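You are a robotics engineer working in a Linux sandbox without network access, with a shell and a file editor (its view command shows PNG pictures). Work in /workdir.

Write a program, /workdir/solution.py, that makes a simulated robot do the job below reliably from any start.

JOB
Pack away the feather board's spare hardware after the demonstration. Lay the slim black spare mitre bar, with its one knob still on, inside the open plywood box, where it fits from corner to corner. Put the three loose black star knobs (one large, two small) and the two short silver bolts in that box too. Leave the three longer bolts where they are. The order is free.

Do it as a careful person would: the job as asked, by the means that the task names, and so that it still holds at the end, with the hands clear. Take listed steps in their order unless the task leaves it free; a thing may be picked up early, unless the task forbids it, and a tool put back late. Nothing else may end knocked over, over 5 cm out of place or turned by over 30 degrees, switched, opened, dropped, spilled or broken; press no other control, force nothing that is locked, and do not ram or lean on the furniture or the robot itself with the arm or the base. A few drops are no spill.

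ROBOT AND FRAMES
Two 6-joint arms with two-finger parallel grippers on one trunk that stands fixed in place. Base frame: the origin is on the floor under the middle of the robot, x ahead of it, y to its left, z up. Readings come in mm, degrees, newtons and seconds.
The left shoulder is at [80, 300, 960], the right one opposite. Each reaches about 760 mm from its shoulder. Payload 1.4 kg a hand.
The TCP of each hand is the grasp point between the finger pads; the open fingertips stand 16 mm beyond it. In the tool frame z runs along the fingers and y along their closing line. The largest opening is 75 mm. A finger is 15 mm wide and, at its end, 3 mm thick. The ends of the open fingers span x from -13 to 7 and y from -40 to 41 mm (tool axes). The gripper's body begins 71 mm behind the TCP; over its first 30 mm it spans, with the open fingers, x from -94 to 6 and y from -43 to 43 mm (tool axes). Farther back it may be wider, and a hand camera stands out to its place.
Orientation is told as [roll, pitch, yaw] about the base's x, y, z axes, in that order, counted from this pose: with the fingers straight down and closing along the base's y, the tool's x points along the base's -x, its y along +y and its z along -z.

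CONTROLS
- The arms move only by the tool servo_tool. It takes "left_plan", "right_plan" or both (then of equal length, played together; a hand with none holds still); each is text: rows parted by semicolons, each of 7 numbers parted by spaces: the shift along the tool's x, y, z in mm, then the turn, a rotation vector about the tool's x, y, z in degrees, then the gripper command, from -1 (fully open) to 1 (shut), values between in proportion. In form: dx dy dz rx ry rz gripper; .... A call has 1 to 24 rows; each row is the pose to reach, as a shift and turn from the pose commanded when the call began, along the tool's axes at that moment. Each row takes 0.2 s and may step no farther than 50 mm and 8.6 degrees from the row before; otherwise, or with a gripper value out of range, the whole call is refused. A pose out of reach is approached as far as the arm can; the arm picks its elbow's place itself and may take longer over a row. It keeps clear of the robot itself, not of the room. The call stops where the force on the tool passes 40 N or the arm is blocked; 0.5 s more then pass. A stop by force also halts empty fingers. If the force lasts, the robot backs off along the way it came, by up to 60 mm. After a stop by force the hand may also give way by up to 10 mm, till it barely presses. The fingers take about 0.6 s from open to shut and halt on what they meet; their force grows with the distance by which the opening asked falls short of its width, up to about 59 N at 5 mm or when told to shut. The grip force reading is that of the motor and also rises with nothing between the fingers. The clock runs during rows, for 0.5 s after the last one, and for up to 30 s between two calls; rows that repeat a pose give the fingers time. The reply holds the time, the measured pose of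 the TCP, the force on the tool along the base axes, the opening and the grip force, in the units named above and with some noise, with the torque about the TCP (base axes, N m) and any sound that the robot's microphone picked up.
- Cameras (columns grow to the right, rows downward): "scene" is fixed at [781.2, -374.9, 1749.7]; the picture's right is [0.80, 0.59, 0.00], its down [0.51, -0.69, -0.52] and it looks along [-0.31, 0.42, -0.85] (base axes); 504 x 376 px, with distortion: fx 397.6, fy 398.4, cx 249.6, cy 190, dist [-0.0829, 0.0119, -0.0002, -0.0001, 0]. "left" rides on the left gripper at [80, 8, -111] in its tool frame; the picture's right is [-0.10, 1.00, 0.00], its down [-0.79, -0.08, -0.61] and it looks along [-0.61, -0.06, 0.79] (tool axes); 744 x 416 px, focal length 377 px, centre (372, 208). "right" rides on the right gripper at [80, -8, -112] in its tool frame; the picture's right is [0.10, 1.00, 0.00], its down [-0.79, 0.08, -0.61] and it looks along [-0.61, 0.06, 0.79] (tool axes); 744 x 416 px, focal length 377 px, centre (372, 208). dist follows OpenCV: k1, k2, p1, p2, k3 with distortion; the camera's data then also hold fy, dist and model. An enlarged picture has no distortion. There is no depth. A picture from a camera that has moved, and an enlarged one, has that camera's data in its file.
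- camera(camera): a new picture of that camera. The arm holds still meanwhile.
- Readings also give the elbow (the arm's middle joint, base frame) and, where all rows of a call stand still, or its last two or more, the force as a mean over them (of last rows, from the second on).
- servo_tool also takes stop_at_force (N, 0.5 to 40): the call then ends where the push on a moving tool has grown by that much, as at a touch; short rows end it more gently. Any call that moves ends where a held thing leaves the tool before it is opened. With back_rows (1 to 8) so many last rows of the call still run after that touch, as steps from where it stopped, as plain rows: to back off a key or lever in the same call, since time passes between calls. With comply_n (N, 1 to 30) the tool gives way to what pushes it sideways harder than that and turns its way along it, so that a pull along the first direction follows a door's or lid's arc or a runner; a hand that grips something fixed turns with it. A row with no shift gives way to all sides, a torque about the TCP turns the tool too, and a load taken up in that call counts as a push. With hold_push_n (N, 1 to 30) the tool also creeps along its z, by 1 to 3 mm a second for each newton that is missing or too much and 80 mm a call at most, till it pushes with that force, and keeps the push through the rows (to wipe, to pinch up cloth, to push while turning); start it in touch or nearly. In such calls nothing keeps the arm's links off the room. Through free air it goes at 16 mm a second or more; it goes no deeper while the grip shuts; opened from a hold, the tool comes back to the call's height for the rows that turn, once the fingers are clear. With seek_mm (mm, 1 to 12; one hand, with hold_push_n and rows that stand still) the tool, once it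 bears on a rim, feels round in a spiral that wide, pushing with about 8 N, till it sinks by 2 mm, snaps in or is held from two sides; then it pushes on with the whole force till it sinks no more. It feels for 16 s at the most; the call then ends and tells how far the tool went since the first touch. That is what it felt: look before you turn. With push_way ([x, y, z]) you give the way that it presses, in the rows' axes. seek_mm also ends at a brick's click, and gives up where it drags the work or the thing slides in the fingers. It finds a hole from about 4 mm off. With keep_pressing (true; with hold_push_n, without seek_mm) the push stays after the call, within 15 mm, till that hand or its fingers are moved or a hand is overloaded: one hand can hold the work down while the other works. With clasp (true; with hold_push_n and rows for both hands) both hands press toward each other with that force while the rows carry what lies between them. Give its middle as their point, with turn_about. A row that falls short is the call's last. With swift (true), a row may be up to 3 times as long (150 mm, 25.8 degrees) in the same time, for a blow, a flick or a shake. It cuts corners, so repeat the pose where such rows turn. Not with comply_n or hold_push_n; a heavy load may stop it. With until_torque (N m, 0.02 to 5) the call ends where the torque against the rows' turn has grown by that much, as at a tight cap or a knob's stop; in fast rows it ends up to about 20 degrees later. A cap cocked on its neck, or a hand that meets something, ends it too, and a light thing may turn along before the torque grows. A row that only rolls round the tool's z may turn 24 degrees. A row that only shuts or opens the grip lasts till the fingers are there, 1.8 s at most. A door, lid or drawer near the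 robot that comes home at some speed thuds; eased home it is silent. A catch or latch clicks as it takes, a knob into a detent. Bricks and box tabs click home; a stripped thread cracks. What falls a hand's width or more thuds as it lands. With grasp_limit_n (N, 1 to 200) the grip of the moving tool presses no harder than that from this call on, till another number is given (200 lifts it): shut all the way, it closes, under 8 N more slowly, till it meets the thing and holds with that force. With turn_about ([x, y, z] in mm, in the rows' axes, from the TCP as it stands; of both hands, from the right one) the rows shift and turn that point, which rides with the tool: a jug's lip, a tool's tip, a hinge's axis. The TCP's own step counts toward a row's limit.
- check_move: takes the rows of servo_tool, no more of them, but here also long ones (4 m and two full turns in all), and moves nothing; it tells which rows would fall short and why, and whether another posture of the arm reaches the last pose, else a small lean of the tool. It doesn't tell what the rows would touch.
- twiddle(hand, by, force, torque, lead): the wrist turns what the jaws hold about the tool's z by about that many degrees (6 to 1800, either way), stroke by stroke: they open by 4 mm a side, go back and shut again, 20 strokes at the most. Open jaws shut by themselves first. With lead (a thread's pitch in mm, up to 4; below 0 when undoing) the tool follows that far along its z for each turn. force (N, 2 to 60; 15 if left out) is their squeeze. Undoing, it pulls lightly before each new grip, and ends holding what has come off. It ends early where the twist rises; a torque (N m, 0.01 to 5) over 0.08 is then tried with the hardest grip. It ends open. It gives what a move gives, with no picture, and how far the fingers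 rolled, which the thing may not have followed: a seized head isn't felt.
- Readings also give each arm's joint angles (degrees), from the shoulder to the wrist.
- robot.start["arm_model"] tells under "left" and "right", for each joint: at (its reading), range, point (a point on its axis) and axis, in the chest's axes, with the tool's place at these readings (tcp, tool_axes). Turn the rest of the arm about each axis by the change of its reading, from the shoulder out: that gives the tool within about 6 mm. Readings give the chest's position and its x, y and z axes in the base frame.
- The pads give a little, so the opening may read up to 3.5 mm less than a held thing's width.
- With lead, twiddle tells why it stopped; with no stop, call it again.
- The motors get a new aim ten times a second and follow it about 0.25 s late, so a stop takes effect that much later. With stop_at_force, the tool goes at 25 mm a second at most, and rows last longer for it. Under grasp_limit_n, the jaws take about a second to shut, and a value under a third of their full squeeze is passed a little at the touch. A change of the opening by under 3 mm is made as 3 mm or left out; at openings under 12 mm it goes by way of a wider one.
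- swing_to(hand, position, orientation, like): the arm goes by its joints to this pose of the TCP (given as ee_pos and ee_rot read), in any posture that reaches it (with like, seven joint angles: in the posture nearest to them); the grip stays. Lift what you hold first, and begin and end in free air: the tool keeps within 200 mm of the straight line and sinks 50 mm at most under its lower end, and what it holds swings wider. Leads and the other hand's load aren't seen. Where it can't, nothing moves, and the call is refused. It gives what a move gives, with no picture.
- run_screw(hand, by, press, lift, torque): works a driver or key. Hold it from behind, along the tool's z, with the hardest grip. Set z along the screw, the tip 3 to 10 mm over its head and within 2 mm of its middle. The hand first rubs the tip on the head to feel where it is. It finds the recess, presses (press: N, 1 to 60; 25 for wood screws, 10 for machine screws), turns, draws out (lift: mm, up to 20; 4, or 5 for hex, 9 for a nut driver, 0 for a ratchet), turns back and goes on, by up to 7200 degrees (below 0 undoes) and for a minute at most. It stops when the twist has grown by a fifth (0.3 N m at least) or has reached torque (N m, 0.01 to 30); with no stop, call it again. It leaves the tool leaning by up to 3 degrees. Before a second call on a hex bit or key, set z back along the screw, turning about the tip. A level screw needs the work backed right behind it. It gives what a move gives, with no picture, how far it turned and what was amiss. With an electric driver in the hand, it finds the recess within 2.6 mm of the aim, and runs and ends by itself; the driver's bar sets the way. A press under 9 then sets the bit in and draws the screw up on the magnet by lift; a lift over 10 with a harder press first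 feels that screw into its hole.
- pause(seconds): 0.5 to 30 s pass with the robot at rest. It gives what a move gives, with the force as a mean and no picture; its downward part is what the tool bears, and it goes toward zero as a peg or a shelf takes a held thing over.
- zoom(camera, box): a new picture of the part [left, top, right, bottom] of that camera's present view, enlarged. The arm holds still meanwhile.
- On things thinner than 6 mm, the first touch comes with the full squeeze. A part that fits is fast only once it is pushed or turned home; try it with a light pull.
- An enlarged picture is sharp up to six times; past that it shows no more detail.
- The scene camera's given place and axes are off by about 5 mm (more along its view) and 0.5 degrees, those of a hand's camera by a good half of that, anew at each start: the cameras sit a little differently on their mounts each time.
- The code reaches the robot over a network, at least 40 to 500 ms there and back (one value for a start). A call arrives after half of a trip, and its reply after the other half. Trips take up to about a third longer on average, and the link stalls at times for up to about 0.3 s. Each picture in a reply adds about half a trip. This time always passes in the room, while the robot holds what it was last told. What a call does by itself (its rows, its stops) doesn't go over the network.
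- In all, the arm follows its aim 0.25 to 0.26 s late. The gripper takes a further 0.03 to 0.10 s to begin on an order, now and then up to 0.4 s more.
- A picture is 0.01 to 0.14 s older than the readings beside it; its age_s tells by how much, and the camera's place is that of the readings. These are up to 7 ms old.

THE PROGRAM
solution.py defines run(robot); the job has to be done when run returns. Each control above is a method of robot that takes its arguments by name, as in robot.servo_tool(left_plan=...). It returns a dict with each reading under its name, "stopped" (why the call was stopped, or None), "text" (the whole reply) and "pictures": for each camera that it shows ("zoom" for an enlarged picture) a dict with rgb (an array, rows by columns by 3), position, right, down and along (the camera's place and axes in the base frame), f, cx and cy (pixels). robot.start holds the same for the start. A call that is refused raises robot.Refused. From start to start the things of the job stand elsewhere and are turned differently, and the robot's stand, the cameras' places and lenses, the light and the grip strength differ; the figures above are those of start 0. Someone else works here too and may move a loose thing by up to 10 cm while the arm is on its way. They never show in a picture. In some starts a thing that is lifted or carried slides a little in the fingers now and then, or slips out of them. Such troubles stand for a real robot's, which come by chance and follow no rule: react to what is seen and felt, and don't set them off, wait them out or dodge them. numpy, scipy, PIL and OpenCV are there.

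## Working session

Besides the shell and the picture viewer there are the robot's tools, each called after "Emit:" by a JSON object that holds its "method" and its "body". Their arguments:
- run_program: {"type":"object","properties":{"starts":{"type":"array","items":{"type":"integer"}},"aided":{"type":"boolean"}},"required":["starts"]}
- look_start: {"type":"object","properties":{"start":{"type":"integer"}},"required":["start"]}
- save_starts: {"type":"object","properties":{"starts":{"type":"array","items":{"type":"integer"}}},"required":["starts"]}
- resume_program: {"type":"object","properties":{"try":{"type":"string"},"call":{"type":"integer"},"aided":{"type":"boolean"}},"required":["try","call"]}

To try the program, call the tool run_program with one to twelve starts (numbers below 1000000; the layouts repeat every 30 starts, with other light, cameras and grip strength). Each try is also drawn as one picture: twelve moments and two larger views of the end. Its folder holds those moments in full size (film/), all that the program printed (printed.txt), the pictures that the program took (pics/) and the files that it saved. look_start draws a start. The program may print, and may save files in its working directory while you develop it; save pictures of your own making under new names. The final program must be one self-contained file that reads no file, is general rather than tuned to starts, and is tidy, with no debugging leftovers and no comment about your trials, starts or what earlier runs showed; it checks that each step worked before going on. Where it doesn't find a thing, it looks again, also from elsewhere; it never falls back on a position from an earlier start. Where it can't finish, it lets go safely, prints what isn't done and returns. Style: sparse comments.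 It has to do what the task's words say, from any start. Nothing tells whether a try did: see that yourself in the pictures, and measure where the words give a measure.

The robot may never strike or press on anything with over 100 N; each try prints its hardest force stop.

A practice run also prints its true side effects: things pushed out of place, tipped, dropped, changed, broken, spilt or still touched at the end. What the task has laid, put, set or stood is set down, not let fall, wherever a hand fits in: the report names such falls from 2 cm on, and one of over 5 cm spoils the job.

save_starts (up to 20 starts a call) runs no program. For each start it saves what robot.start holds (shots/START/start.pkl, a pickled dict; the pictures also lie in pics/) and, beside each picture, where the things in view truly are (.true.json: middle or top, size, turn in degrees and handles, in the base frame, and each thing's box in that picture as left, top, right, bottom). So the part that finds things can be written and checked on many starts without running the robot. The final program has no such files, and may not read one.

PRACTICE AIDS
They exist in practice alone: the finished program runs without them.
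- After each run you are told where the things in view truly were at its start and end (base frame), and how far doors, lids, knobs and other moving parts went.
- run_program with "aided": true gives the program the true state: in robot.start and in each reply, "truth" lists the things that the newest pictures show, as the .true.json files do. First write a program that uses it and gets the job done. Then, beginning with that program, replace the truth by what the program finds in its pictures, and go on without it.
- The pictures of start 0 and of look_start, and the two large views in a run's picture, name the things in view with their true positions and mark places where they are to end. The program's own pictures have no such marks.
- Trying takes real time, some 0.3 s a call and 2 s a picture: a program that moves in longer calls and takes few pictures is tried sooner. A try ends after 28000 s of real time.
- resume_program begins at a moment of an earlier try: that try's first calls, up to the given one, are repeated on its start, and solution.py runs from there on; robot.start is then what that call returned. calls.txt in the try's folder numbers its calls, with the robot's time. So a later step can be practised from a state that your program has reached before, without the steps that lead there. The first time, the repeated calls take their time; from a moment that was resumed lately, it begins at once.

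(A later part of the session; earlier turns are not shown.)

```bash
cd /workdir && cat src/c_arm.py src/d_plan.py
```

```text
# ---------------------------------------------------------------- the arms

class Trouble(Exception):
    """A step did not go as planned."""


class Arm:
    """Postures q are joint readings plus calibrated offsets; poses are true ones."""

    ELBOW_STRAIGHT = 19.0

    def __init__(self, robot, side):
        self.robot, self.side = robot, side
        self.chain = Chain(robot.start['arm_model'][side], robot.start['chest position'])
        self.shoulder = self.chain.points[0]
        self.limits = self.chain.limits + [2.5, -2.5]
        self.offsets, self.sag, self.play = np.zeros((3, 6))
        self.friction = np.array([0.2, 0.65, 0.4, 0.35, 0.25, 0.3])
        self.base, self.trim = np.eye(4), np.eye(4)
        self.width, self.load, self.calibrated = WIDEST, None, False
        self.read(robot.start)
        self.aim, self.hover = self.angles, None
        self.eye = View(robot.start['pictures'][side], inverse(self.chain.pose(self.angles))).without(hand_blocks(WIDEST), 7)

    def read(self, reply):
        self.angles = np.array(reply[self.side + '_joint angles'], float)[self.chain.joints]
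        self.opening = reply[self.side + '_opening']

    @property
    def q(self):
        return self.angles + self.offsets

    @property
    def pose(self):
        return self.pose_at(self.q)

    def pose_at(self, q):
        return self.trim @ self.chain.pose(q)

    def bearing(self, point):
        """Distance and heading of a point from the shoulder."""
        x, y = np.moveaxis(np.asarray(point)[..., :2] - self.shoulder[:2], -1, 0)
        return np.hypot(x, y), np.degrees(np.arctan2(y, x))

    def postures(self, poses, seed=None):
        """Postures for poses, and how many degrees each has to spare (below 0: out of reach)."""
        if seed is None:
            seed = np.tile([0.0, 50, 65, 50, 90, 0], (len(poses), 1))
            seed[:, 0] = self.bearing(poses[:, :3, 3])[1] * self.chain.axes[0, 2]
        q, solved = self.chain.solve(inverse(self.trim) @ poses, seed)
        angles = q - self.offsets
        spare = np.minimum(angles - self.limits[:, 0], self.limits[:, 1] - angles).min(1)
        # Near the straight elbow a degree gives little reach, so the reach counts instead.
        reach = 200 * (np.cos(np.radians(self.ELBOW_STRAIGHT / 2)) - np.cos(np.radians(angles[:, 2].clip(0) / 2)))
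        return q, np.where(solved, np.minimum(spare, reach), -30.0)

    def cloud(self, q, opening, load=None, step=6):
        """Points on the hand and its load for each posture."""
        links = self.trim @ self.chain.links(q)
        shut, parting = hand_cloud(step)
        tool = links[:, 5] @ self.chain.tool
        parts = [carry(tool, shut + parting * np.reshape(opening, (-1, 1, 1))),
                 carry(links[:, 4] @ self.chain.tool, WRIST_MOTOR)]
        if load is not None:
            parts.append(carry(tool @ load.pose, load.cloud(step + 1)))
        return np.concatenate(parts, 1).astype(np.float32)

    def follow(self, path, width=None, touching=False):
        """Play postures as rows, leading each joint by its sag and friction, which are learnt on the way."""
        self.width = self.width if width is None else width
        for first in range(0, len(path), 22):
            last, before, aims = self.q, self.angles, []
            for q in path[first:first + 22]:
                self.play = np.clip(self.play + (q - last) / 0.15, -1, 1)
                aims.append(q - self.offsets + self.sag + self.friction * self.play)
                last = q
            self.send(aims)
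            slack = self.aim - self.angles
            if not touching:
                sliding = (np.abs(self.play) > 0.99) & (np.abs(self.angles - before) > 0.15)
                surprise = slack - self.sag - np.where(sliding, self.friction * self.play,
                                                       np.clip(slack - self.sag, -self.friction, self.friction))
                self.sag += 0.45 * surprise
                self.friction = np.clip(self.friction + 0.2 * surprise * self.play * sliding, 0.1, 1.2)
            self.play = np.clip((slack - self.sag) / self.friction, -1, 1)

    def send(self, aims):
        rows = difference(inverse(self.chain.pose(self.aim)) @ self.chain.pose(np.array(aims)), np.eye(4))
        grip = 1 - 2 * self.width / WIDEST
        plan = '; '.join(' '.join(f'{value:.3f}' for value in (*row, grip)) for row in rows)
        try:
            reply = self.robot.servo_tool(**{self.side + '_plan': plan})
        except self.robot.Refused as refusal:
            raise Trouble(f'a move of the {self.side} arm was refused: {refusal}') from None
        self.read(reply)
        self.aim = aims[-1]
        if reply['stopped'] or 'out of reach' in reply['text']:
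            self.aim, self.play = self.angles + self.sag, np.zeros(6)
            note('   short', reply['text'][:200])
        if reply['stopped']:
            raise Trouble(reply['stopped'])

    def set_fingers(self, width):
        self.width = width
        self.send([self.aim] * 3)

    def sweep(self, waypoints, stride, width=None):
        """Go through postures along straight lines in joint space."""
        path, last = [], self.q
        for q in waypoints:
            steps = self.chain.pose(np.linspace(last, q, 13))
            steps = np.linalg.norm(difference(steps[1:], steps[:-1]).reshape(-1, 2, 3), axis=2)
            count = int(np.ceil(12 * (steps / [stride, 5.5]).max() + 1e-3))
            path.extend(np.linspace(last, q, count + 1)[1:])
            last = q
        self.follow(path, width)

    def glide(self, goal, stride=12.0, width=None, touching=False):
        """Move the tool in a straight line."""
        start = self.pose
        way = difference(goal, start)
        count = int(np.ceil(max(np.linalg.norm(way[:3]) / stride, np.linalg.norm(way[3:]) / 4, 1)))
        path, spare = self.postures(nudged(start, np.linspace(0, way, count + 1)[1:], start[:3, 3]), self.q)
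        if spare.min() < -2.5:
            raise Trouble(f'the {self.side} arm cannot reach')
        self.follow(path, width, touching)

    def settle(self, goal, within=2.2, stride=12.0, width=None):
        self.glide(goal, stride, width)
        for _ in range(2):
            if np.linalg.norm(difference(goal, self.pose)[:3]) > within:
                self.glide(goal)
        if np.linalg.norm(difference(goal, self.pose)[:3]) > 12:
            raise Trouble(f'the {self.side} arm does not get to its place')

    def touch(self, goal, depth):
        """Feel downward from the goal by at most depth; tells whether something bears the hand."""
        for sunk in np.arange(4, depth + 0.1, 4):
            below, before = shifted(goal, [0, 0, -sunk]), self.pose[2, 3]
            self.glide(below, 4.0, touching=True)
            lag, sank = self.pose[2, 3] - below[2, 3], before - self.pose[2, 3]
            note('   touch', lag, sank)
            if lag > 4.5 and sank < 1 or lag > 7.5 and sank < 2 or lag > 14:
                return True
        return False

    def lower(self, goal, step=16):
        """Go down to the goal a step at a time; tells whether it got there unhindered."""
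        start = self.pose
        count = int(np.ceil(np.linalg.norm(goal[:3, 3] - start[:3, 3]) / step))
        for share in np.linspace(0, 1, count + 1)[1:]:
            below = nudged(start, share * difference(goal, start), start[:3, 3])
            self.glide(below, 6.0, touching=True)
            note('   lower', difference(self.pose, below)[:3])
            if self.pose[2, 3] - below[2, 3] > 6.5 and self.touch(below, 8):
                return False
        return True

    def rise(self):
        """Return to where the last descent began."""
        if self.hover is not None and self.pose[2, 3] < self.pose_at(self.hover)[2, 3] - 8:
            self.glide(self.pose_at(self.hover))
        self.hover, self.trim = None, self.base

    def holds(self, kind):
        narrowest, widest = HOLDS[kind].widths
        return narrowest <= self.opening <= widest

    def relax(self):
        """Stop pressing, without moving."""
        self.play = np.zeros(6)
        self.send([self.angles + self.sag])

    def look(self):
        picture = self.robot.camera(camera=self.side)['pictures'][self.side]
        view = View(picture, self.pose @ inverse(self.chain.pose(self.angles)))
        return view.without([carry(self.pose, block) for block in hand_blocks(self.opening)], 7)

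    def calibrate(self, sightings):
        """Fit joint offsets and a shift to pairs of joint readings and true tool poses."""
        angles, poses = map(np.array, zip(*sightings))

        def misfit(x):
            error = difference(shifted(self.chain.pose(angles + x[:6]), x[6:]), poses)
            return np.r_[(error / [2, 2, 2, 0.3, 0.3, 0.3]).ravel(), x[:6] / 2, x[6:] / [5, 5, 2]]

        x = least_squares(misfit, np.zeros(9), loss='soft_l1', f_scale=1.5).x
        self.offsets, self.base, self.trim = x[:6], frame(x[6:]), frame(x[6:])


# ---------------------------------------------------------------- planning

# For each kind: where along it and how high it is gripped, the fingertips' height, the range of
# widths that it reads between the fingers, and the period of its equivalent headings.
Hold = namedtuple('Hold', 'along height tips widths period')
HOLDS = {
    'bar': Hold(BAR_BALANCE, 5, 1.0, (14, 23), 360),
    'large knob': Hold(0, 23, 12.0, (38, 57), 36),
    'small knob': Hold(0, 21, 11.0, (28, 47), 90),
    'short bolt': Hold(-4, 4, 0.3, (3, 14.5), 180),
}
Move = namedtuple('Move', 'pose way opening cost')


def optimise(cost, low, high, count=500, rounds=4):
    """Random search, narrowing in on the best samples."""
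    low, high = np.array(low, float), np.array(high, float)
    samples = RANDOM.uniform(low, high, (3 * count, len(low)))
    for spread in 0.14 * 0.55 ** np.arange(rounds):
        costs = cost(*samples.T)
        best = samples[np.argsort(costs)[:20]]
        samples = best[np.arange(count) % 20] + spread * (high - low) * RANDOM.normal(size=(count, len(low)))
        samples = np.clip(np.vstack([best, samples]), low, high)
    return best[0], costs.min()


def crowding(clouds, bodies):
    """Cost of coming near bodies; touching the job's own things matters less."""
    costs = 0
    for body in bodies:
        gap = body.gap(clouds)
        weight, scale = (14, 2.5) if body.kind in HOLDS else (45, 3.5)
        costs = costs + weight * np.exp(-gap.clip(0) / scale) - 25 * gap.clip(None, 0)
    return costs


def way_out(poses, slant):
    """Shift for each mm of height gained, between straight up and back along the fingers."""
    back = poses[..., :3, 2] / poses[..., 2:3, 2]
    return np.asarray(slant)[..., None] * back * [1, 1, 0] + [0, 0, 1]


def effort(arm, poses, ways, rises, openings, bodies, load=None):
    """Cost of reaching the poses from above, along the ways."""
    q, spare = arm.postures(poses)
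    spare = np.minimum(spare, arm.postures(shifted(poses, ways * np.reshape(rises, (-1, 1))), q)[1])
    costs = np.where(spare > 0, 12 * np.exp(-np.abs(spare) / 3), 5000 - spare)
    able = spare > 0
    if able.any():
        cloud = arm.cloud(q[able], np.broadcast_to(openings, able.shape)[able], load)
        lift = (ways * np.reshape(rises, (-1, 1)))[able, None].astype(np.float32)
        costs[able] += crowding(np.concatenate([cloud + part * lift for part in (0, 0.17, 0.35, 0.55, 0.75, 1)], 1), bodies)
    return costs


def natural_lean(arm, point):
    return float(np.interp(arm.bearing(point)[0], [440, 520, 590, 640], [14, 24, 36, 45]))


def grasp_pose(thing, rotation, opening, along=None):
    """The pose that has the thing between the pads and the lower fingertip at its height."""
    hold = HOLDS[thing.kind]
    spot = carry(thing.pose, np.array([[hold.along if along is None else along, 0, hold.height]]))[0]
    z = (thing.place[2] + hold.tips + 16 * -rotation[..., 2, 2] + 6 * np.abs(rotation[..., 2, 0])
         + (opening / 2 + 2) * np.abs(rotation[..., 2, 1]))
    root, slope = rotation @ np.array([-7.0, 0, 0]), rotation @ np.array([0.44, 0, 1])
    pad = root + slope * ((spot[2] - z - root[..., 2]) / slope[..., 2])[..., None]
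    return frame(np.concatenate([spot[:2] - pad[..., :2], np.asarray(z)[..., None]], -1), rotation)


def plan_grasp(arm, thing, bodies, wanted_lean):
    hold = HOLDS[thing.kind]
    toward = arm.bearing(thing.place)[1]
    square = yaw_of(thing.pose) + {'bar': 180, 'large knob': 90}.get(thing.kind, 0)
    twist, level = {'bar': (0, 0.35), 'short bolt': (15, 0.06)}.get(thing.kind, (180, 0.04))

    def build(heading, lean, sway, slant, slack):
        askew = wrap(toward + heading - square, hold.period)
        heading = toward + heading - askew + np.clip(askew, -twist, twist)
        opening = np.minimum(hold.widths[1] + slack, WIDEST)
        poses = grasp_pose(thing, attitude(heading, lean, sway), opening)
        return poses, way_out(poses, slant), opening, np.abs(wrap(heading - square, hold.period))

    def cost(heading, lean, sway, slant, slack):
        poses, ways, opening, askew = build(heading, lean, sway, slant, slack)
        return (effort(arm, poses, ways, HOVER_Z - poses[:, 2, 3], opening, bodies + [thing])
                + level * (6 * np.abs(lean - wanted_lean) + sway ** 2)
                + 0.006 * askew ** 2 + 4 * (1 - slant) + 6 * np.exp(-slack / 7) + 0.02 * np.abs(heading))

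    best, least = optimise(cost, [-130, -10, -32, 0, 0], [130, 48, 32, 1, 22], 250)
    return Move(*build(*best)[:3], least)


def held_pose(thing, grasp):
    """Where a thing sits in the fingers once they have shut on it and squared it."""
    x_axis, y_axis, z_axis = grasp[:3, :3].T
    heading, lean = np.degrees(np.arctan2(-y_axis[0], y_axis[1])), np.degrees(np.arctan2(-x_axis[2], -z_axis[2]))
    square = yaw_of(thing.pose)
    if thing.kind != 'large knob':
        square += wrap(heading - square, min(HOLDS[thing.kind].period, 180))
    settled = Body(thing.kind, flat(*thing.place, square))
    return inverse(grasp_pose(settled, attitude(heading, lean), 0)) @ settled.pose


def plan_placing(arm, box, bodies, more):
    """A pose that sets the arm's load down in the box, sparing room if more knobs are to come."""
    load = arm.load
    opening = min(arm.opening + 10, WIDEST)
    lean_now = np.degrees(np.arctan2(-load.pose[0, 2], -load.pose[2, 2]))
    lowest = np.vstack([carry(load.pose, load.cloud()), finger_slice(16, opening, 1), finger_slice(16, opening, -1)])
    toward = arm.bearing(box.place)[1]
    room = np.c_[tuple(grid(np.arange(-60, 61, 5), np.arange(-45, 46, 5)))]
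    spots = carry(box.pose, at_height(room, FLOOR_Z + 10 - RIM_Z))[:, None]
    room = room[np.min([body.gap(spots) for body in bodies], 0) > 13]
    hog = {'bar': 0, 'short bolt': 38}.get(load.kind, 60)
    # Limits of x, y, heading, tilt, slant and height, and what tilt costs.
    reach, tilt, slant, above, level = {'bar': ((15, 15), 8, 0, 0, 0.5),
                                        'short bolt': ((85, 68), 35, 1, 12, 0.008)}.get(load.kind, ((78, 60), 18, 1, 0, 0.06))

    def build(x, y, heading, lean, sway, slant, above):
        rotation = attitude(toward + heading, lean_now + lean, sway)
        position = np.stack([x, y, 0 * x], -1) @ box.pose[:3, :3].T + box.place - rotation @ load.place
        position[..., 2] = FLOOR_Z + above - (rotation[..., 2, :] @ lowest.T).min(-1)
        poses = frame(position, rotation)
        return poses, way_out(poses, slant)

    def cost(x, y, heading, lean, sway, slant, above):
        poses, ways = build(x, y, heading, lean, sway, slant, above)
        outside = (np.abs(carry(inverse(box.pose) @ poses, lowest)[..., :2]) - BOX_INNER).max((1, 2)).clip(0)
        taken = ((hog - np.hypot(x[:, None] - room[:, 0], y[:, None] - room[:, 1])) / 20).clip(0, 1).sum(1)
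        return (effort(arm, poses, ways, HOVER_Z - poses[:, 2, 3], opening, bodies, load) + 100 * outside
                + level * lean ** 2 + min(level, 0.08) * sway ** 2 + 0.01 * np.abs(heading) + 2 * slant
                + 1.2 * above + 0.12 * taken * more)

    high = np.array([*reach, 75, tilt, tilt, slant, above])
    best, least = optimise(cost, high * [-1, -1, -1, -1, -1, 0, 0], high, 400, 6)
    return Move(*build(*best), opening, least)


def plan_route(arm, goal, bodies, opening, near_edge):
    """Postures that lead to the goal posture clear of the bodies, low and over the table."""
    start, ends = arm.q, arm.pose_at(np.array([arm.q, goal]))
    shares = np.linspace(0, 1, 9)[1:, None, None]

    def legs(postures):
        q = np.concatenate([a + shares * (b - a) for a, b in zip(postures, postures[1:])]).swapaxes(0, 1)
        cloud = arm.cloud(q.reshape(-1, 6), opening, arm.load, 12)
        gaps = np.min([body.gap(cloud, 40.0) for body in bodies], 0).reshape(len(q), -1)
        places = arm.pose_at(q.reshape(-1, 6))[:, :3, 3].reshape(len(q), -1, 3)
        outside = (near_edge + 25 - places[..., 0].min(1)).clip(0) * (arm.load is not None)
        length = np.linalg.norm(np.diff(places, axis=1), axis=2).sum(1)
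        return gaps, 0.01 * length + 0.03 * (places[..., 2].max(1) - HOVER_Z).clip(0) + 0.2 * outside

    def detours(*samples):
        postures, spares = [np.tile(start, (len(samples[0]), 1))], []
        for share, back, up in (samples[:3], samples[3:]):
            poses = arm.pose_at(start + share[:, None] * (goal - start))
            inward = unit((arm.shoulder - poses[:, :3, 3]) * [1, 1, 0])
            q, spare = arm.postures(shifted(poses, inward * back[:, None] + np.outer(up, [0, 0, 1])),
                                    start + share[:, None] * (goal - start))
            postures.append(q)
            spares.append(spare)
        return postures + [np.tile(goal, (len(samples[0]), 1))], np.min(spares, 0)

    def cost(*samples):
        postures, spare = detours(*samples)
        gaps, costs = legs(postures)
        return costs + 30 * np.exp(-gaps.clip(-15) / 7).sum(1) + np.where(spare > 0, 0, 5000 - spare)

    direct = legs([start[None], goal[None]])[0][0]
    if direct[:-1].min() >= min(22, direct[-1]):
        return [goal]
    best = optimise(cost, [0, 0, 0, 0.5, 0, 0], [0.5, 230, 110, 1, 230, 110], 50)[0]
    postures, spare = detours(*best[:, None])
    if spare[0] < 0 or legs(postures)[0].min() < min(3, direct[0] - 1, direct[-1] - 1):
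        raise Trouble(f'no free way for the {arm.side} arm')
    return [q[0] for q in postures[1:]]


def plan_view(arm, points, bodies, height, heading=0.0):
    """A pose at this height from which the hand's camera sees the points, from about the heading."""
    middle = points.mean(0)
    toward = arm.bearing(middle)[1]

    def build(turned, lean, back, aside):
        position = np.einsum('...ab,...b->...a', turn('z', toward + turned), np.stack([-back, aside, 0 * back], -1))
        return frame(position + [*middle[:2], height], attitude(toward + turned, lean))

    def cost(turned, lean, back, aside):
        poses = build(turned, lean, back, aside)
        q, spare = arm.postures(poses)
        cloud = arm.cloud(q, WIDEST, arm.load, 12)
        gap = np.min([body.gap(cloud, 60.0) for body in bodies], 0)
        return (150 * np.exp(-gap.clip(-20) / 12) - 100 * arm.eye.sees(carry(inverse(poses), points)).mean(1)
                + 0.3 * np.abs(turned - heading) + 0.08 * np.abs(back) + 0.05 * np.abs(aside)
                + np.where(spare > 0, 20 * np.exp(-np.abs(spare) / 4), 5000 - spare))

    best, least = optimise(cost, [-70, -10, -40, -50], [70, 50, 300, 50], 150)
    if least > 20:
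        raise Trouble(f'the {arm.side} camera finds no place to look from')
    return build(*best)
```

```bash
cd /workdir && cat src/e_job.py dev/main.py dev/rec.py
```

```text
# ---------------------------------------------------------------- the room

WANTED = ['bar', 'large knob', 'small knob', 'small knob', 'short bolt', 'short bolt']
FINDERS = {'bar': (find_bars, 8), 'knob': (find_knobs, 28), 'bolt': (find_bolts, 4)}
IN_REACH = (330, 800, -480, 520)


def family(kind):
    return kind.split()[-1]


def above(bodies, height):
    """The parts of bodies above a height: those that can hide something lying there."""
    blocks = [block for body in bodies for block in body.blocks() if block[:, 2].max() > height]
    return [np.maximum(block, [-np.inf, -np.inf, height]) for block in blocks]


def spots(area, step, z):
    return at_height(np.c_[tuple(grid(np.arange(*area[:2], step), np.arange(*area[2:], step)))], z)


class Room:
    """What is known of the table. Packed things have their poses in the box's frame."""

    def __init__(self, box, board, panel):
        self.box, self.board, self.panel = box, board, panel
        self.loose, self.packed, self.other_bolts = [], [], []
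        x, y = board.place[:2]
        left = panel.place[1] + PANEL_HALF[1]
        self.area = np.array([x - 130, x + 160, y - 185, left + 30])
        self.fixtures = Body('rip fence and far boards', np.eye(4),
                             [(x - 220, x + 600, left + 45, left + 345, 0, TABLE_Z, 965),
                              (x + 170, x + 600, y + 40, y + 330, 0, TABLE_Z, 990)])

    def contents(self):
        return [Body(thing.kind, self.box.pose @ thing.pose, thing.solids) for thing in self.packed]

    def missing(self):
        return list((Counter(WANTED) - Counter(thing.kind for thing in self.packed)).elements())

    def known(self, kind):
        return [thing for thing in self.loose if thing.kind == kind]

    def bodies(self, but=None):
        """Everything that stands up from the table and the panel."""
        return [body for body in [self.fixtures, self.board, self.box] + self.other_bolts + self.loose + self.contents()
                if body is not but]

    def level(self, points):
        """Height of what lies under the points."""
        in_box, on_panel = ((np.abs(carry(inverse(body.pose), np.atleast_2d(points))[:, :2]) < half).all(1)
                            for body, half in ((self.box, BOX_OUTER), (self.panel, np.add(PANEL_HALF, 4))))
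        return np.where(in_box, FLOOR_Z, np.where(on_panel, PANEL_Z, TABLE_Z))

    def find(self, what, views, area, but=None, levels=(PANEL_Z, TABLE_Z)):
        """Rated things of a family on the table or the panel, best first, apart from the known ones."""
        finder, height = FINDERS[what]
        places = spots(np.clip(area, self.area[[0, 0, 2, 2]], self.area[[1, 1, 3, 3]]), 10, 0)
        found = []
        for z in levels:
            here = places[self.level(places) == z]
            if len(here):
                hiding = above(self.bodies(but) + [self.panel] + [body for _, body in found], z + height)
                hiding.append(np.vstack(above([self.box], z + height)))
                bounds = np.c_[here.min(0) - 10, here.max(0) + 10][:2].ravel()
                found += [(value, body) for value, body in finder([view.without(hiding, 3) for view in views], z, bounds)
                          if self.level(body.place)[0] == z and body.place[0] > self.area[0]]
        return sorted(found, key=lambda pair: -pair[0])

    def notice(self, what, views):
        """Add things of a family that the views show. Bolts count as obstacles till the rest is packed."""
        missing = self.missing()
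        for value, body in self.find(what, views, self.area):
            note('   notice', value, body.kind, body.place)
            if value < {'long bolt': 0.85, 'short bolt': 0.5}.get(body.kind, 0):
                continue
            if body.kind == 'long bolt' or what == 'bolt' and self.knobs_about:
                self.other_bolts.append(body)
            elif len(self.known(body.kind)) < missing.count(body.kind):
                self.loose.append(body)

    @property
    def knobs_about(self):
        return any(family(thing.kind) != 'bolt' for thing in self.loose)


def elsewhere(seen, known):
    """Whether two poses of the box differ by more than the cameras do."""
    return apart(seen, known) > 13 or abs(yaw_of(inverse(known) @ seen)) > 4


def best_rim(view, box, spread, pivot, rough=False):
    """Fit the rim near its last pose; if it is not there, wherever it has got to."""
    fits = [fit_box(view, align_box(view, box, spread, pivot) if rough else box, spread, pivot)]
    if fits[0].share < 0.8:
        for pose in [box] + search_box([view], around(box[:3, 3], 240)):
            if apart(pose, box) < 150:
                pose = pose @ flat(0, 0, 0, 180 * round(yaw_of(inverse(pose) @ box) / 180))
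                pose = align_box(view, pose, np.maximum(spread, (7, 7, 4, 1, 1, 2)), pivot)
                fits.append(fit_box(view, pose, spread, pivot))
    return max(fits, key=lambda fit: fit.share * fit.count)


# ---------------------------------------------------------------- the job

class Job:
    TRIES = 7

    def __init__(self, robot):
        self.robot, self.room = robot, None
        self.arms = [Arm(robot, side) for side in ('left', 'right')]
        self.busy = self.origin = self.last_seen = None
        self.scene_error = np.eye(4)
        self.setbacks = Counter()

    # ---- getting about

    def parking(self, arm):
        side = np.sign(arm.shoulder[1])
        return frame((250, 430 * side, 1030), attitude(30 * side, 10))

    def travel(self, arm, pose, width=None):
        if self.busy not in (None, arm):
            self.park()
        self.busy = arm
        q, spare = arm.postures(pose[None])
        if spare[0] < -1.5:
            raise Trouble(f'the {arm.side} arm cannot reach')
        bodies = self.room.bodies() + [self.room.panel]
        opening = arm.opening if width is None else max(width, arm.opening)
        arm.sweep(plan_route(arm, q[0], bodies, opening, self.room.area[0]), 28 if arm.load is None else 18, width)
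        return q[0]

    def come_over(self, arm, pose, way, width=None):
        arm.hover = self.travel(arm, shifted(pose, way * (HOVER_Z - pose[2, 3])), width)

    def park(self):
        if self.busy:
            self.busy.rise()
            self.travel(self.busy, self.parking(self.busy))
            self.busy = None

    def look_at(self, arm, points, height, heading=0.0):
        self.travel(arm, plan_view(arm, points, self.room.bodies(), height, heading), WIDEST)
        return arm.look()

    def arm_for(self, point, other=False):
        """The arm on the point's side of the box, calibrated; or the other one if that reaches too."""
        arm, far = self.arms if point[1] > self.room.box.place[1] else self.arms[::-1]
        if other and far.bearing(point)[0] < 650:
            arm = far
        if not arm.calibrated:
            self.calibrate(arm)
        return arm

    # ---- looking

    def scene(self):
        return View(self.robot.camera(camera='scene')['pictures']['scene'], self.scene_error)

    def enlarge(self, wide, area):
        """The wide view, and enlarged pieces of it that cover the area with the same brightness."""
        pixels, size, views = wide.project(spots(area, 12, PANEL_Z)), wide.size // 3, [wide]
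        pixels = pixels[((pixels >= 0) & (pixels < wide.size)).all(1)]
        low, high = pixels.min(0) - 6, pixels.max(0) + 6
        counts = np.ceil((high - low - 16) / (size - 16)).astype(int).clip(1)
        for corner in zip(*grid(*map(np.linspace, low, high - size, counts))):
            left, top = corner = np.clip(corner, 0, wide.size - size).astype(int)
            if ((pixels > corner + 8) & (pixels < corner + size - 8)).all(1).sum() > 6:
                reply = self.robot.zoom(camera='scene', box=[int(v) for v in (*corner, *(corner + size))])
                piece = View(reply['pictures']['zoom'], self.scene_error)
                piece.rgb *= np.median(wide.rgb[top:top + size[1], left:left + size[0]]) / np.median(piece.rgb)
                views.append(piece)
        return views

    def first_survey(self):
        wide = self.scene()
        fits = [fit_box(wide, pose, (20, 20, 20, 0.4, 0.4, 3), pose[:3, 3]) for pose in search_box([wide], IN_REACH)]
        fit = max(fits, key=lambda fit: fit.share, default=None)
        if fit is None or fit.share < 0.4:
            raise Trouble('the box is not to be seen')
        # The rim's known height tells the camera's error along its view.
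        ray = fit.pose[:3, 3] - wide.pose[:3, 3]
        error = frame(ray * (RIM_Z - fit.pose[2, 3]) / ray[2])
        self.scene_error, wide.pose = error @ self.scene_error, error @ wide.pose
        box = Body('box', levelled(error @ fit.pose, RIM_Z))
        views = self.enlarge(wide, (370, 740, -440, 480))
        board = find_board(views, (400, 900, -450, 0))
        if board is None:
            raise Trouble('the tall feather board is not to be seen')
        panel = find_panel(wide.without([np.vstack(above([box], PANEL_Z))] + board.blocks()), (300, 1000, -100, 600))
        if panel is None:
            raise Trouble('the panel is not to be seen')
        self.room = Room(box, board, panel)
        for what in FINDERS:
            self.room.notice(what, [wide] if what == 'bar' else views)

    def survey(self, what):
        self.park()
        wide = self.scene()
        if what == 'bolt':
            self.room.other_bolts = []
        self.room.notice(what, [wide] if what == 'bar' else self.enlarge(wide, self.room.area))

    def calibrate(self, arm):
        """Learn the arm's reading errors from views of the box's rim."""
        sightings = []
        for height, heading in ((1100, 0), (1030, 25), (1060, -25), (1010, 0), (1130, 10)):
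            rim = carry(self.room.box.pose, sides(BOX_OUTER, 8)[0])
            view = self.look_at(arm, rim, height, heading)
            spread = (4, 4, 4, 1, 1, 1) if sightings else (9, 9, 9, 3, 3, 3)
            fit = best_rim(view, self.room.box.pose, spread, arm.pose[:3, 3], True)
            if self.check_box():
                sightings = []
            elif fit.share > 0.8 and fit.count > 100:
                sightings.append((arm.angles, self.room.box.pose @ inverse(fit.pose) @ arm.pose))
                note('cal', arm.side, arm.pose[:3, 3], fit.share, fit.count, difference(sightings[-1][1], arm.pose))
                arm.calibrate(sightings)
                if len(sightings) == 3:
                    break
        if not sightings:
            raise Trouble(f'the {arm.side} camera does not find the box')
        arm.calibrated = True

    def move_box(self, seen):
        box = self.room.box
        moved = elsewhere(seen, box.pose)
        if moved:
            note('BOX MOVED', box.place, seen[:3, 3])
            box.pose = levelled(seen, RIM_Z)
        return moved

    def check_box(self):
        """Follow the box with the scene camera; tells whether it has moved."""
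        box = self.room.box.pose
        fit = best_rim(self.scene(), box, (5, 5, 0.3, 0.1, 0.1, 2), box[:3, 3])
        return fit.share > 0.5 and self.move_box(fit.pose)

    def sight_load(self, arm, view):
        """Measure how the bar sits in the fingers."""
        if arm.load.kind == 'bar':
            fit = fit_bar(view, arm.pose @ arm.load.pose, (6, 3, 1.5, 0.5, 4, 0.3))
            note('held', fit.share, fit.count, difference(inverse(arm.pose @ arm.load.pose) @ fit.pose, np.eye(4)))
            if fit.share > 0.4 and fit.count > 25:
                arm.load.pose = inverse(arm.pose) @ fit.pose

    def sight_box(self, arm):
        """Set the arm's pose right by the rim as its camera sees it; tells whether the box has moved."""
        view = arm.look()
        self.sight_load(arm, view)
        view = view.without(Body('', arm.pose @ arm.load.pose, arm.load.solids).blocks(), 8)
        fit = best_rim(view, self.room.box.pose, (4, 4, 4, 1, 1, 1), arm.pose[:3, 3])
        note('rim', fit.share, fit.count, difference(self.room.box.pose @ inverse(fit.pose) @ arm.pose, arm.pose))
        if fit.share < (0.9 if elsewhere(fit.pose, self.room.box.pose) else 0.75) or fit.count < 50:
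            return self.check_box()
        moved = self.move_box(fit.pose)
        arm.trim = self.room.box.pose @ inverse(fit.pose) @ arm.trim
        return moved

    def spot(self, view, thing, reach):
        """The thing of this family that the view shows nearest to where it was."""
        room = self.room
        if thing.kind == 'bar':
            fit = fit_bar(view.without(above(room.bodies(thing), thing.place[2] + 8)), thing.pose, (6, 6, 2, 0.3, 0.3, 1.5))
            note('bar fit', fit.share, fit.count)
            if fit.share > 0.42 and fit.count > 50:
                return Body('bar', levelled(fit.pose, thing.place[2]))
            reach += 110
        found = room.find(family(thing.kind), [view], around(thing.place, reach), thing,
                          (PANEL_Z, TABLE_Z) if reach > 40 else (thing.place[2],))
        note('found', [(round(value, 2), body.kind, body.place.round()) for value, body in found])
        found = [(value - apart(body.pose, thing.pose) / 200, body) for value, body in found if body.kind in HOLDS]
        return max(found, key=lambda pair: pair[0], default=(0, None))[1]

    def reconcile(self, arm, thing, seen, yaw):
        """A small difference is the arm's error and a large one a move; tells whether it was small."""
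        still = apart(seen.pose, thing.pose) < 16 and seen.place[2] == thing.place[2]
        if still:
            arm.trim = shifted(arm.trim, thing.place - seen.place)
        thing.pose = flat(*(thing if still else seen).place, yaw)
        return still

    def inspect(self, arm, thing):
        """Look at a thing from near by, and around it if it is gone."""
        self.last_seen = thing.place
        for height, heading, reach in ((110, 0, 35), (190, 0, 130), (170, 30, 130), (170, -30, 130)):
            points = np.vstack([carry(thing.pose, thing.cloud(20)), thing.place + prism(circle(0.7 * reach), 0, 30)])
            seen = self.spot(self.look_at(arm, points, thing.place[2] + height + 50 * (thing.kind == 'bar'), heading), thing, reach)
            if seen:
                thing.kind, thing.solids = seen.kind, seen.solids
                return self.reconcile(arm, thing, seen, yaw_of(seen.pose))
        self.room.loose.remove(thing)
        raise Trouble(f'the {thing.kind} is not where it was seen')

    def search(self, kind):
        """Look for a thing of this kind: with the scene camera, then over the table with the hands' cameras."""
        room = self.room
        self.survey(family(kind))
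        x0, _, y0, y1 = room.area
        patches = [(x0 + 85, y) for y in (y0 + 90, y0 + 230, y1 - 130, y1 - 300)]
        if self.last_seen is not None:
            patches.insert(0, self.last_seen[:2])
        for heading in (0, 30, -30):
            for middle in patches:
                if room.known(kind):
                    return
                points = spots(around(middle, 91), 45, PANEL_Z)
                room.notice(family(kind), [self.look_at(self.arm_for(middle), points, 1085, heading)])
        if not room.known(kind):
            raise Trouble(f'no {kind} is to be seen')

    # ---- handling

    def aim(self, arm, thing, pose, opening):
        """The grasp pose, set right by another look at the thing."""
        seen = self.spot(arm.look(), thing, 25)
        if seen is None and thing.kind == 'short bolt':
            return pose
        if seen is not None:
            turned = wrap(yaw_of(seen.pose) - yaw_of(thing.pose), min(HOLDS[thing.kind].period, 180))
            note('aim', seen.place - thing.place, turned, check(self, seen))
            yaw = yaw_of(thing.pose) + turned * (thing.kind != 'short bolt')
            if self.reconcile(arm, thing, seen, yaw) and abs(turned) < (8 if thing.kind == 'bar' else 25):
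                return grasp_pose(thing, turn('z', turned * (thing.kind == 'bar')) @ pose[:3, :3], opening)
        raise Trouble(f'the {thing.kind} has moved')

    def pick(self, arm, thing):
        room, hold = self.room, HOLDS[thing.kind]
        lean = natural_lean(arm, room.box.place)
        if thing.kind == 'bar':
            lean = max(lean, natural_lean(arm, thing.place))
        elif thing.kind == 'short bolt':
            lean = max(lean - 20, 12)
        pose, way, opening, cost = plan_grasp(arm, thing, room.bodies(thing) + [room.panel] * int(thing.place[2] < PANEL_Z), lean)
        note('grasp', thing.kind, check(self, thing), 'cost', round(cost), angles_of(pose), opening, arm.postures(pose[None])[1])
        if cost > 400:
            raise Trouble(f'the {arm.side} hand cannot get at the {thing.kind}')
        self.come_over(arm, pose, way, opening)
        arm.settle(shifted(pose, 32 * way), 3)
        pose = self.aim(arm, thing, pose, opening)
        arm.settle(shifted(pose, 30 * way))
        if family(thing.kind) == 'knob':
            if not arm.lower(pose):
                raise Trouble(f'the fingers meet something at the {thing.kind}')
            arm.settle(pose, 2.5)
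        else:
            if not (arm.lower(shifted(pose, 3 * way)) and arm.touch(pose, 24)) or arm.pose[2, 3] > pose[2, 3] + 12:
                raise Trouble(f'the fingers do not get down beside the {thing.kind}')
            arm.relax()
            note('touched', difference(arm.pose, pose))
            arm.trim = shifted(arm.trim, [0, 0, pose[2, 3] - hold.tips - arm.pose[2, 3]])
        sink = (opening - hold.widths[0]) / 2 * abs(pose[2, 1])
        arm.glide(shifted(arm.pose, [0, 0, -sink]), width=0, touching=True)
        arm.set_fingers(0)
        note('gripped', arm.opening, difference(arm.pose, pose))
        if not arm.holds(thing.kind):
            arm.set_fingers(opening)
            raise Trouble(f'the fingers missed the {thing.kind}')
        arm.load = Body(thing.kind, held_pose(thing, arm.pose), BAR_SOLIDS if thing.kind == 'bar' else None)
        self.origin = Move(arm.pose, way, opening, cost)
        room.loose.remove(thing)
        arm.glide(shifted(arm.pose, 12 * way), 4)
        arm.rise()
        self.sight_load(arm, arm.look())

    def release(self, arm, opening):
        arm.relax()
        if not arm.holds(arm.load.kind):
            raise Trouble(f'the {arm.load.kind} has left the fingers')
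        arm.set_fingers(opening)
        arm.load = None

    def place(self, arm):
        room, kind = self.room, arm.load.kind
        more = sum(family(other) == 'knob' for other in room.missing()) > 1 and kind != 'bar'
        pose, way, opening, cost = plan_placing(arm, room.box, room.bodies() + [room.panel], more)
        resting = pose @ arm.load.pose
        note('placing', kind, 'cost', round(cost), angles_of(pose), (inverse(room.box.pose) @ resting)[:3, 3], arm.postures(pose[None])[1])
        if cost > 600:
            raise Trouble(f'the {arm.side} hand finds no room for the {kind}')
        self.come_over(arm, pose, way)
        for height in (RIM_Z + 9, RIM_Z + 7):
            if self.sight_box(arm):
                raise Trouble('the box has moved')
            pose = resting @ inverse(arm.load.pose)
            arm.settle(shifted(pose, way * (height - FLOOR_Z)))
        if arm.lower(shifted(pose, 3 * way)):
            arm.touch(pose, 4 if kind == 'short bolt' else 16)
        note('down', difference(arm.pose, pose))
        if arm.pose[2, 3] > pose[2, 3] + 16:
            raise Trouble(f'the {kind} does not go down into the box')
        resting = levelled(arm.pose @ arm.load.pose, FLOOR_Z)
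        self.release(arm, opening)
        room.packed.append(Body(kind, inverse(room.box.pose) @ resting))
        self.last_seen = None
        arm.rise()
        arm.look()
        note('placed', check(self, Body(kind, resting)))

    def put_back(self, arm):
        pose, way, opening, _ = self.origin
        thing = Body(arm.load.kind, pose @ arm.load.pose)
        self.come_over(arm, pose, way)
        if arm.lower(shifted(pose, 3 * way)):
            arm.touch(pose, 20)
        self.release(arm, opening)
        self.room.loose.append(thing)
        arm.rise()

    def pack(self, kind):
        room = self.room
        if not (self.busy and self.busy.load):
            if not room.known(kind):
                self.search(kind)
            side = self.busy.shoulder[1] if self.busy else 1
            thing = max(room.known(kind), key=lambda thing: thing.place[1] * side)
            arm = self.arm_for(thing.place, self.setbacks[kind] in (3, 5))
            self.inspect(arm, thing)
            self.check_box()
            self.pick(arm, thing)
        self.place(self.busy)

    def recover(self, giving_up):
        arm = self.busy
        if arm:
            if arm.load:
                arm.set_fingers(0)
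                if not arm.holds(arm.load.kind):
                    self.last_seen, arm.load = arm.pose[:3, 3], None
            arm.rise()
            if arm.load and giving_up:
                self.put_back(arm)
        self.check_box()

    def work(self):
        for arm in self.arms:
            arm.glide(shifted(arm.pose, [0, 0, 95]), 25)
            arm.sweep(arm.postures(self.parking(arm)[None])[0], 32)
        self.first_survey()
        room = self.room
        note('box', check(self, room.box), 'board', room.board.place, yaw_of(room.board.pose), 'panel', room.panel.place)
        for body in room.loose + room.other_bolts:
            note('  ', body.kind, check(self, body))
        while True:
            kinds = [kind for kind in room.missing() if self.setbacks[kind] < self.TRIES]
            if not kinds:
                break
            try:
                self.pack(kinds[0])
            except Trouble as trouble:
                note('TROUBLE', trouble)
                self.setbacks[kinds[0]] += 1
                self.recover(self.setbacks[kinds[0]] >= self.TRIES)
        self.park()
        note('END', room.missing())


NAMES = {'bar': 'spare mitre bar', 'large knob': 'large star knob', 'small knob': 'small four-lobed knob', 'short bolt': 'short hex bolt', 'long bolt': 'hex bolt', 'box': 'plywood box'}
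def angles_of(p):
    x, y, z = p[:3, :3].T
    return np.degrees([np.arctan2(-y[0], y[1]), np.arctan2(-x[2], -z[2]), np.arcsin(y[2])]).round()
def check(job, body):
    T = [t for e in job.robot.log[::-1] for t in (e[2].get('truth') or []) if t['name'] == NAMES[body.kind] and 'centre' in t and np.hypot(*(body.place[:2] - t['centre'][:2])) < 40]
    if not T: return f'{body.place.round()} yaw {yaw_of(body.pose):.0f}'
    t = T[0]
    return f"{body.place.round()} yaw {yaw_of(body.pose):.0f} err {(body.place[:2] - t['centre'][:2]).round(1)} true yaw {t['yaw']:.0f} tilt {t.get('tilt')} z {t.get('foot_top_z')}"
def run(robot):
    global note
    robot = Rec(robot); plain = note
    note = lambda *a: plain(f'[{len(robot.log) - 1}]', *[round(float(x), 2) if isinstance(x, (float, np.floating)) else x for x in a])
    job = Job(robot); looks = []; plain_look = Arm.look
    def look(arm):
        v = plain_look(arm); r = job.room; pack = lambda b: b and (b.kind, b.pose.copy())
        looks.append(dict(n=len(robot.log) - 1, side=arm.side, view={**v.__dict__, 'rgb': v.rgb.astype(np.uint8)}, pose=arm.pose, opening=arm.opening, load=pack(arm.load), box=pack(r.box), board=pack(r.board), panel=pack(r.panel),
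                          loose=[pack(b) for b in r.loose], packed=[pack(b) for b in r.packed], other_bolts=[pack(b) for b in r.other_bolts], truth=robot.log[-1][2].get('truth')))
        return v
    Arm.look = look
    try: job.work()
    except Exception: note(traceback.format_exc())
    robot.save(); pickle.dump(looks, open('looks.pkl', 'wb'))


import pickle, time, traceback
class Rec:
    def __init__(s, robot):
        s._r = robot; s.start = robot.start; s.Refused = robot.Refused; s.log = [('start', {}, robot.start)]; s.truth = robot.start.get('truth')
    def __getattr__(s, name):
        def call(**kw):
            r = getattr(s._r, name)(**kw); s.log.append((name, kw, r))
            if r.get('truth'): s.truth = r['truth']
            return r
        return call
    def save(s): pickle.dump(s.log, open('log.pkl', 'wb'))
def note(*a):
    with open('notes.txt', 'a') as f, np.printoptions(precision=1, suppress=True, linewidth=200): print(*a, file=f)
```

```bash
cd /workdir && cat tmp/s.sh tmp/n.sh tmp/looks.py tmp/track.py; ls runs | tail -30; df -h . | tail -1
```

```text
#!/bin/bash
# s.sh RUN : short story of troubles
for f in /workdir/runs/$1*/notes.txt; do echo "== $(basename $(dirname $f))"; grep -E 'TROUBLE|\] grasp|\] placed|BOX|END|Error|short \[|   short ' $f | grep -v '\]    short bolt' | sed -E 's/ yaw.*cost/ c/; s/placed.*/placed/; s/TROUBLE/!!/; s/the //g; s/\.//g; s/\] [0-9]+ \[/] [/' | tr -s ' ' | cut -c1-75 | awk '{k=$0; sub(/^\[[0-9]+\]/,"",k); if(k!=p) printf "%s; ", $0; p=k}'; echo; done
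#!/bin/bash
# n.sh RUN [all]
for f in /workdir/runs/$1*/notes.txt; do echo "== $f"; if [ -n "$2" ]; then cat $f; else grep -v -E '\]    (lower|touch|bar|small|large|short|long) |\] (cal|rim|found|bar fit) ' $f; fi | tr -s ' ' | cut -c1-150; done
from data import *
from views import wire, gam
class L: pass
def looks(run):
    out={}
    for d in pickle.load(open(glob.glob(f'/workdir/runs/{run}*/looks.pkl')[0],'rb')):
        l=L(); l.__dict__.update(d); v=View.__new__(View); v.__dict__.update(d['view']); v.rgb=v.rgb.astype(np.float32); l.view=v
        un=lambda b: b and Body(*b); r=l.room=Room(*[un(d[k]) for k in('box','board','panel')]); l.load=un(d['load'])
        for k in('loose','packed','other_bolts'): setattr(r,k,[un(b) for b in d.get(k,d.get('long_bolts'))])
        out[l.n]=l
    return out
def draw(l,extra=(),model=True):
    im=gam(l.view.rgb,.7).copy(); r=l.room
    if model:
        for b in [r.box]+r.loose+r.contents(): wire(im,l.view,b.blocks())
        if l.load: wire(im,l.view,Body(l.load.kind,l.pose@l.load.pose).blocks(),col=(255,0,255))
    for b in extra: wire(im,l.view,b.blocks(),col=(255,0,0))
    im=im[::-1,::-1].copy(); cv2.putText(im,f'{l.n} z{l.pose[2,3]:.0f}',(5,20),0,.7,(255,255,0),2); return im
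if __name__=='__main__':
    K=looks(sys.argv[1]); ns=[int(a) for a in sys.argv[2:] if a!='raw'] or list(K); print(list(K))
    ims=[draw(K[n],model='raw' not in sys.argv) for n in ns]; c=1 if len(ims)==1 else 2 if len(ims)<=4 else 3 if len(ims)<=15 else 4
    save(ims,c,width=min(1900,744*c))
from data import *
def track(run,side):
    log=pickle.load(open(glob.glob(f'/workdir/runs/{run}*/log.pkl')[0],'rb')); s=log[0][2]
    ch=Chain(s['arm_model'][side],s['chest position']); q=np.array(s[side+'_joint angles'])[ch.joints]; aim=q.copy(); out=[]
    for n,(c,kw,r) in enumerate(log):
        if side+'_plan' in kw:
            rows=np.array([[float(x) for x in row.split()] for row in kw[side+'_plan'].split(';')])
            P=ch.pose(aim)@frame(rows[:,:3],Rotation.from_rotvec(rows[:,3:6],degrees=True).as_matrix())
            new=np.array(r[side+'_joint angles'])[ch.joints]
            a=ch.solve(P[-1:],new)[0][0]
            out.append((n,len(rows),a-aim,new-q,a-new,new,np.array(r[side+'_contact_force']),ch.pose(new)[:3,3])); aim=a; q=new
    return out
if __name__=='__main__':
    np.set_printoptions(precision=2,sign='+',floatmode='fixed')
    for n,k,da,dq,sl,q,f,p in track(sys.argv[1],sys.argv[2]):
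        if int(sys.argv[3])<=n<=int(sys.argv[4]): print(n,k,'da',da[1:4],'dq',dq[1:4],'slack',sl,'fz %.1f z %.1f'%(f[2],p[2]))
010_start12
010_start14
010_start2
010_start22
010_start3
010_start4
010_start6
010_start7
010_start8
010_start9
011_start0
012_start0
013_start0
014_start0
015_start0
015_start6
016_start10
016_start12
016_start13
016_start15
016_start22
016_start29
016_start8
016_start9
017_start10
017_start12
017_start22
017_start29
017_start8
017_start9
/dev/vda        252G  5.6G   76G   7% /
```

```bash
cd /workdir && for s in 9 22 29; do echo == $s; bash tmp/s.sh 017_start$s | cut -c1-220 | head -60; done
```

```text
== 9
== 017_start9
[25] grasp bar [633 173 890] c 12 [-35 45 3] [387]; [64] placed; [67] grasp large knob [620 255 890] c 1 [-8 45 1] [438]; [72] !! large knob has moved; [77] grasp large knob [620 255 890] c 1 [-16 47 2] [479]; [81] !! la
== 22
== 017_start22
[26] grasp bar [637 187 890] c 6 [-35 39 1] [252]; [61] placed; [64] grasp large knob [626 270 890] c 1 [-18 40 -0] [298]; [67] !! large knob has moved; [72] grasp large knob [626 270 890] c 1 [-18 38 1] [279]; [102] pla
== 29
== 017_start29
[23] grasp bar [638 232 890] c 10 [-35 43 3] [338]; [60] placed; [63] grasp large knob [625 313 890] c 1 [-18 44 -1] [352]; [68] !! large knob has moved; [73] grasp large knob [625 313 890] c 1 [-5 43 1] [37]; [106] plac
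```

```bash
cd /workdir && for s in 9 22 29 8 12 10; do bash tmp/s.sh 017_start$s | fold -w 3000; done; cat tmp/data.py | head -40; ls runs/017_start9; cat runs/017_start9/printed.txt | head; tail -5 runs/017_start9/calls.txt
```

```text
== 017_start9
[25] grasp bar [633 173 890] c 12 [-35 45 3] [387]; [64] placed; [67] grasp large knob [620 255 890] c 1 [-8 45 1] [438]; [72] !! large knob has moved; [77] grasp large knob [620 255 890] c 1 [-16 47 2] [479]; [81] !! large knob has moved; [86] grasp large knob [620 255 890] c 1 [-14 45 2] [438]; [89] !! large knob has moved; [94] grasp large knob [620 255 890] c 1 [-18 45 -0] [423]; [97] !! large knob has moved; [102] grasp large knob [620 255 890] c 1 [-11 44 -1] [409]; [105] !! large knob has moved; [110] grasp large knob [620 255 890] c 1 [-16 45 -0] [423]; [113] !! large knob has moved; [118] grasp large knob [620 255 890] c 1 [-15 46 1] [45]; [121] !! large knob has moved; [126] grasp small knob [541 315 890] c 1 [17 44 2] [694]; [156] placed; [170] grasp small knob [ 520 -303 870] c 1 [-1 42 -1] [618]; [203] placed; [241] !! no short bolt is to be seen; [471] END ['large knob', 'short bolt', 'short bolt']; 
== 017_start22
[26] grasp bar [637 187 890] c 6 [-35 39 1] [252]; [61] placed; [64] grasp large knob [626 270 890] c 1 [-18 40 -0] [298]; [67] !! large knob has moved; [72] grasp large knob [626 270 890] c 1 [-18 38 1] [279]; [102] placed; [110] !! small knob is not where it was seen; [124] grasp small knob [ 624 -268 870] c 6 [60 39 -3] [183]; [127] !! small knob has moved; [134] grasp small knob [ 577 -235 870] c 5 [70 40 -3] [285]; [137] !! small knob has moved; [142] grasp small knob [ 577 -235 870] c 4 [61 36 -0] [291]; [145] !! small knob has moved; [150] grasp small knob [ 577 -235 870] c 5 [65 38 -0] [289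]; [153] !! small knob has moved; [158] grasp small knob [ 577 -235 870] c 5 [67 40 -4] [349]; [161] !! small knob has moved; [166] grasp small knob [ 577 -235 870] c 5 [68 40 -3] [314]; [169] !! small knob has moved; [212] !! no short bolt is to be seen; [466] END ['small knob', 'small knob', 'short bolt', 'short bolt']; 
== 017_start29
[23] grasp bar [638 232 890] c 10 [-35 43 3] [338]; [60] placed; [63] grasp large knob [625 313 890] c 1 [-18 44 -1] [352]; [68] !! large knob has moved; [73] grasp large knob [625 313 890] c 1 [-5 43 1] [37]; [106] placed; [109] grasp small knob [590 407 890] c 1 [41 43 -0] [433]; [142] placed; [156] grasp small knob [ 650 -207 870] c 4 [54 48 1] [191]; [159] !! small knob has moved; [164] grasp small knob [ 650 -207 870] c 5 [42 48 4] [265]; [177] !! fingers missed small knob; [182] grasp small knob [ 650 -207 870] c 4 [55 46 -2] [142]; [186] !! small knob has moved; [191] grasp small knob [ 650 -207 870] c 4 [57 48 -3] [153]; [195] !! small knob has moved; [200] grasp small knob [ 650 -207 870] c 3 [55 48 -2] [162]; [203] !! small knob has moved; [208] grasp small knob [ 650 -207 870] c 4 [50 48 3] [14]; [211] !! small knob has moved; [216] grasp small knob [ 650 -207 870] c 4 [52 48 -1] [177]; [219] !! small knob has moved; [264] !! no short bolt is to be seen; [530] END ['small knob', 'short bolt', 'short bolt']; 
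== 017_start8
[26] grasp bar [649 126 890] c 10 [-35 45 2] [341]; [59] placed; [62] grasp large knob [636 210 890] c 1 [-12 45 1] [423]; [66] !! large knob has moved; [71] grasp large knob [636 210 890] c 1 [-9 45 -2] [423]; [74] !! large knob has moved; [79] grasp large knob [636 210 890] c 1 [-15 46 -0] [45]; [82] !! large knob has moved; [87] grasp large knob [636 210 890] c 1 [-11 45 -1] [434]; [90] !! large knob has moved; [95] grasp large knob [636 210 890] c 1 [-15 45 0] [422]; [98] !! large knob has moved; [103] grasp large knob [636 210 890] c 1 [-20 45 -0] [417]; [134] placed; [137] grasp small knob [580 308 890] c 4 [64 44 -3] [334]; [173] placed; [187] grasp small knob [ 638 -336 870] c 4 [26 46 1] [395]; [217] placed; [232] grasp short bolt [522 103 890] c 3 [-72 25 0] [287]; [265] placed; [282] grasp short bolt [ 506 -226 870] c 3 [66 19 -1] [317]; [313] placed; [315] END []; 
== 017_start12
[26] grasp bar [642 127 890] c 11 [-36 44 2] [265]; [58] placed; [61] grasp large knob [631 210 890] c 1 [-14 44 -2] [331]; [90] placed; [93] grasp small knob [508 291 890] c 3 [61 42 -1] [361]; [97] !! small knob has moved; [102] grasp small knob [508 291 890] c 3 [-13 45 3] [564]; [133] placed; [147] grasp small knob [ 604 -315 870] c 4 [43 39 3] [31]; [165] !! fingers missed small knob; [170] grasp small knob [ 618 -300 870] c 12 [63 45 -5] [239]; [173] !! small knob has moved; [178] grasp small knob [ 617 -301 870] c 12 [60 48 -3] [257]; [192] !! fingers missed small knob; [197] grasp small knob [ 617 -301 870] c 6 [57 45 -0] [224]; [231] placed; [241] grasp short bolt [518 102 890] c 3 [-69 27 -0] [271]; [270] placed; [275] grasp short bolt [ 505 -220 870] c 5 [66 15 -1] [305]; [305] placed; [307] END []; 
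== 017_start10
[23] grasp bar [637 123 890] c 14 [-36 45 2] [352]; [30] !! fingers do not get down beside bar; [35] grasp bar [637 123 890] c 13 [-36 45 2] [352]; [70] placed; [73] grasp large knob [626 203 890] c 1 [-20 45 -1] [406]; [103] placed; [106] grasp small knob [618 300 890] c 2 [ 6 46 4] [522]; [135] placed; [149] grasp small knob [ 543 -375 870] c 1 [12 33 1] [521]; [179] placed; [191] grasp short bolt [512 97 890] c 3 [-72 25 0] [295]; [223] placed; [228] grasp short bolt [ 499 -222 870] c 3 [66 16 -2] [295]; [259] placed; [260] END []; 
import sys, pickle, json, glob; sys.path.insert(0,'/workdir/tmp')
from lib import *
from PIL import Image
np.set_printoptions(suppress=True, linewidth=200, precision=1)
def things(T, name): return [t for t in T if t['name'] == name and 'centre' in t]
def load(run):
    L = pickle.load(open(f'/workdir/runs/{run}/log.pkl','rb')); T = {}
    for t, r in L:
        for x in r.get('truth') or []:
            if 'centre' in x: T.setdefault((x['name'], round(x['centre'][0]/8), round(x['centre'][1]/8)), x)
    return L, list(T.values())
def read_pose(r, h): return frame(r[h+'_ee_pos'], turn('xyz', *r[h+'_ee_rot']) @ FINGERS_DOWN)
def true_box(T):
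    b = things(T,'plywood box')[0]; return flat(b['centre'][0], b['centre'][1], RIM_Z, b['yaw'])
def save(ims, cols, name='a', width=None):
    h = max(i.shape[0] for i in ims); w = max(i.shape[1] for i in ims)
    ims = [np.pad(np.clip(i,0,255).astype(np.uint8), ((0,h-i.shape[0]),(0,w-i.shape[1]),(0,0))) for i in ims]
    while len(ims) % cols: ims.append(ims[0]*0)
    im = np.vstack([np.hstack(ims[k:k+cols]) for k in range(0,len(ims),cols)])
    if width: im = cv2.resize(im, (width, im.shape[0]*width//im.shape[1]), interpolation=cv2.INTER_AREA)
    Image.fromarray(im).save(f'/workdir/tmp/{name}.png')
calls.txt
film
film.png
log.pkl
looks.pkl
notes.txt
pics
printed.txt
solution.py
467 1073.8 s camera
468 1080.5 s servo_tool
469 1080.7 s camera
470 1085.2 s camera
471 1088.6 s servo_tool
```

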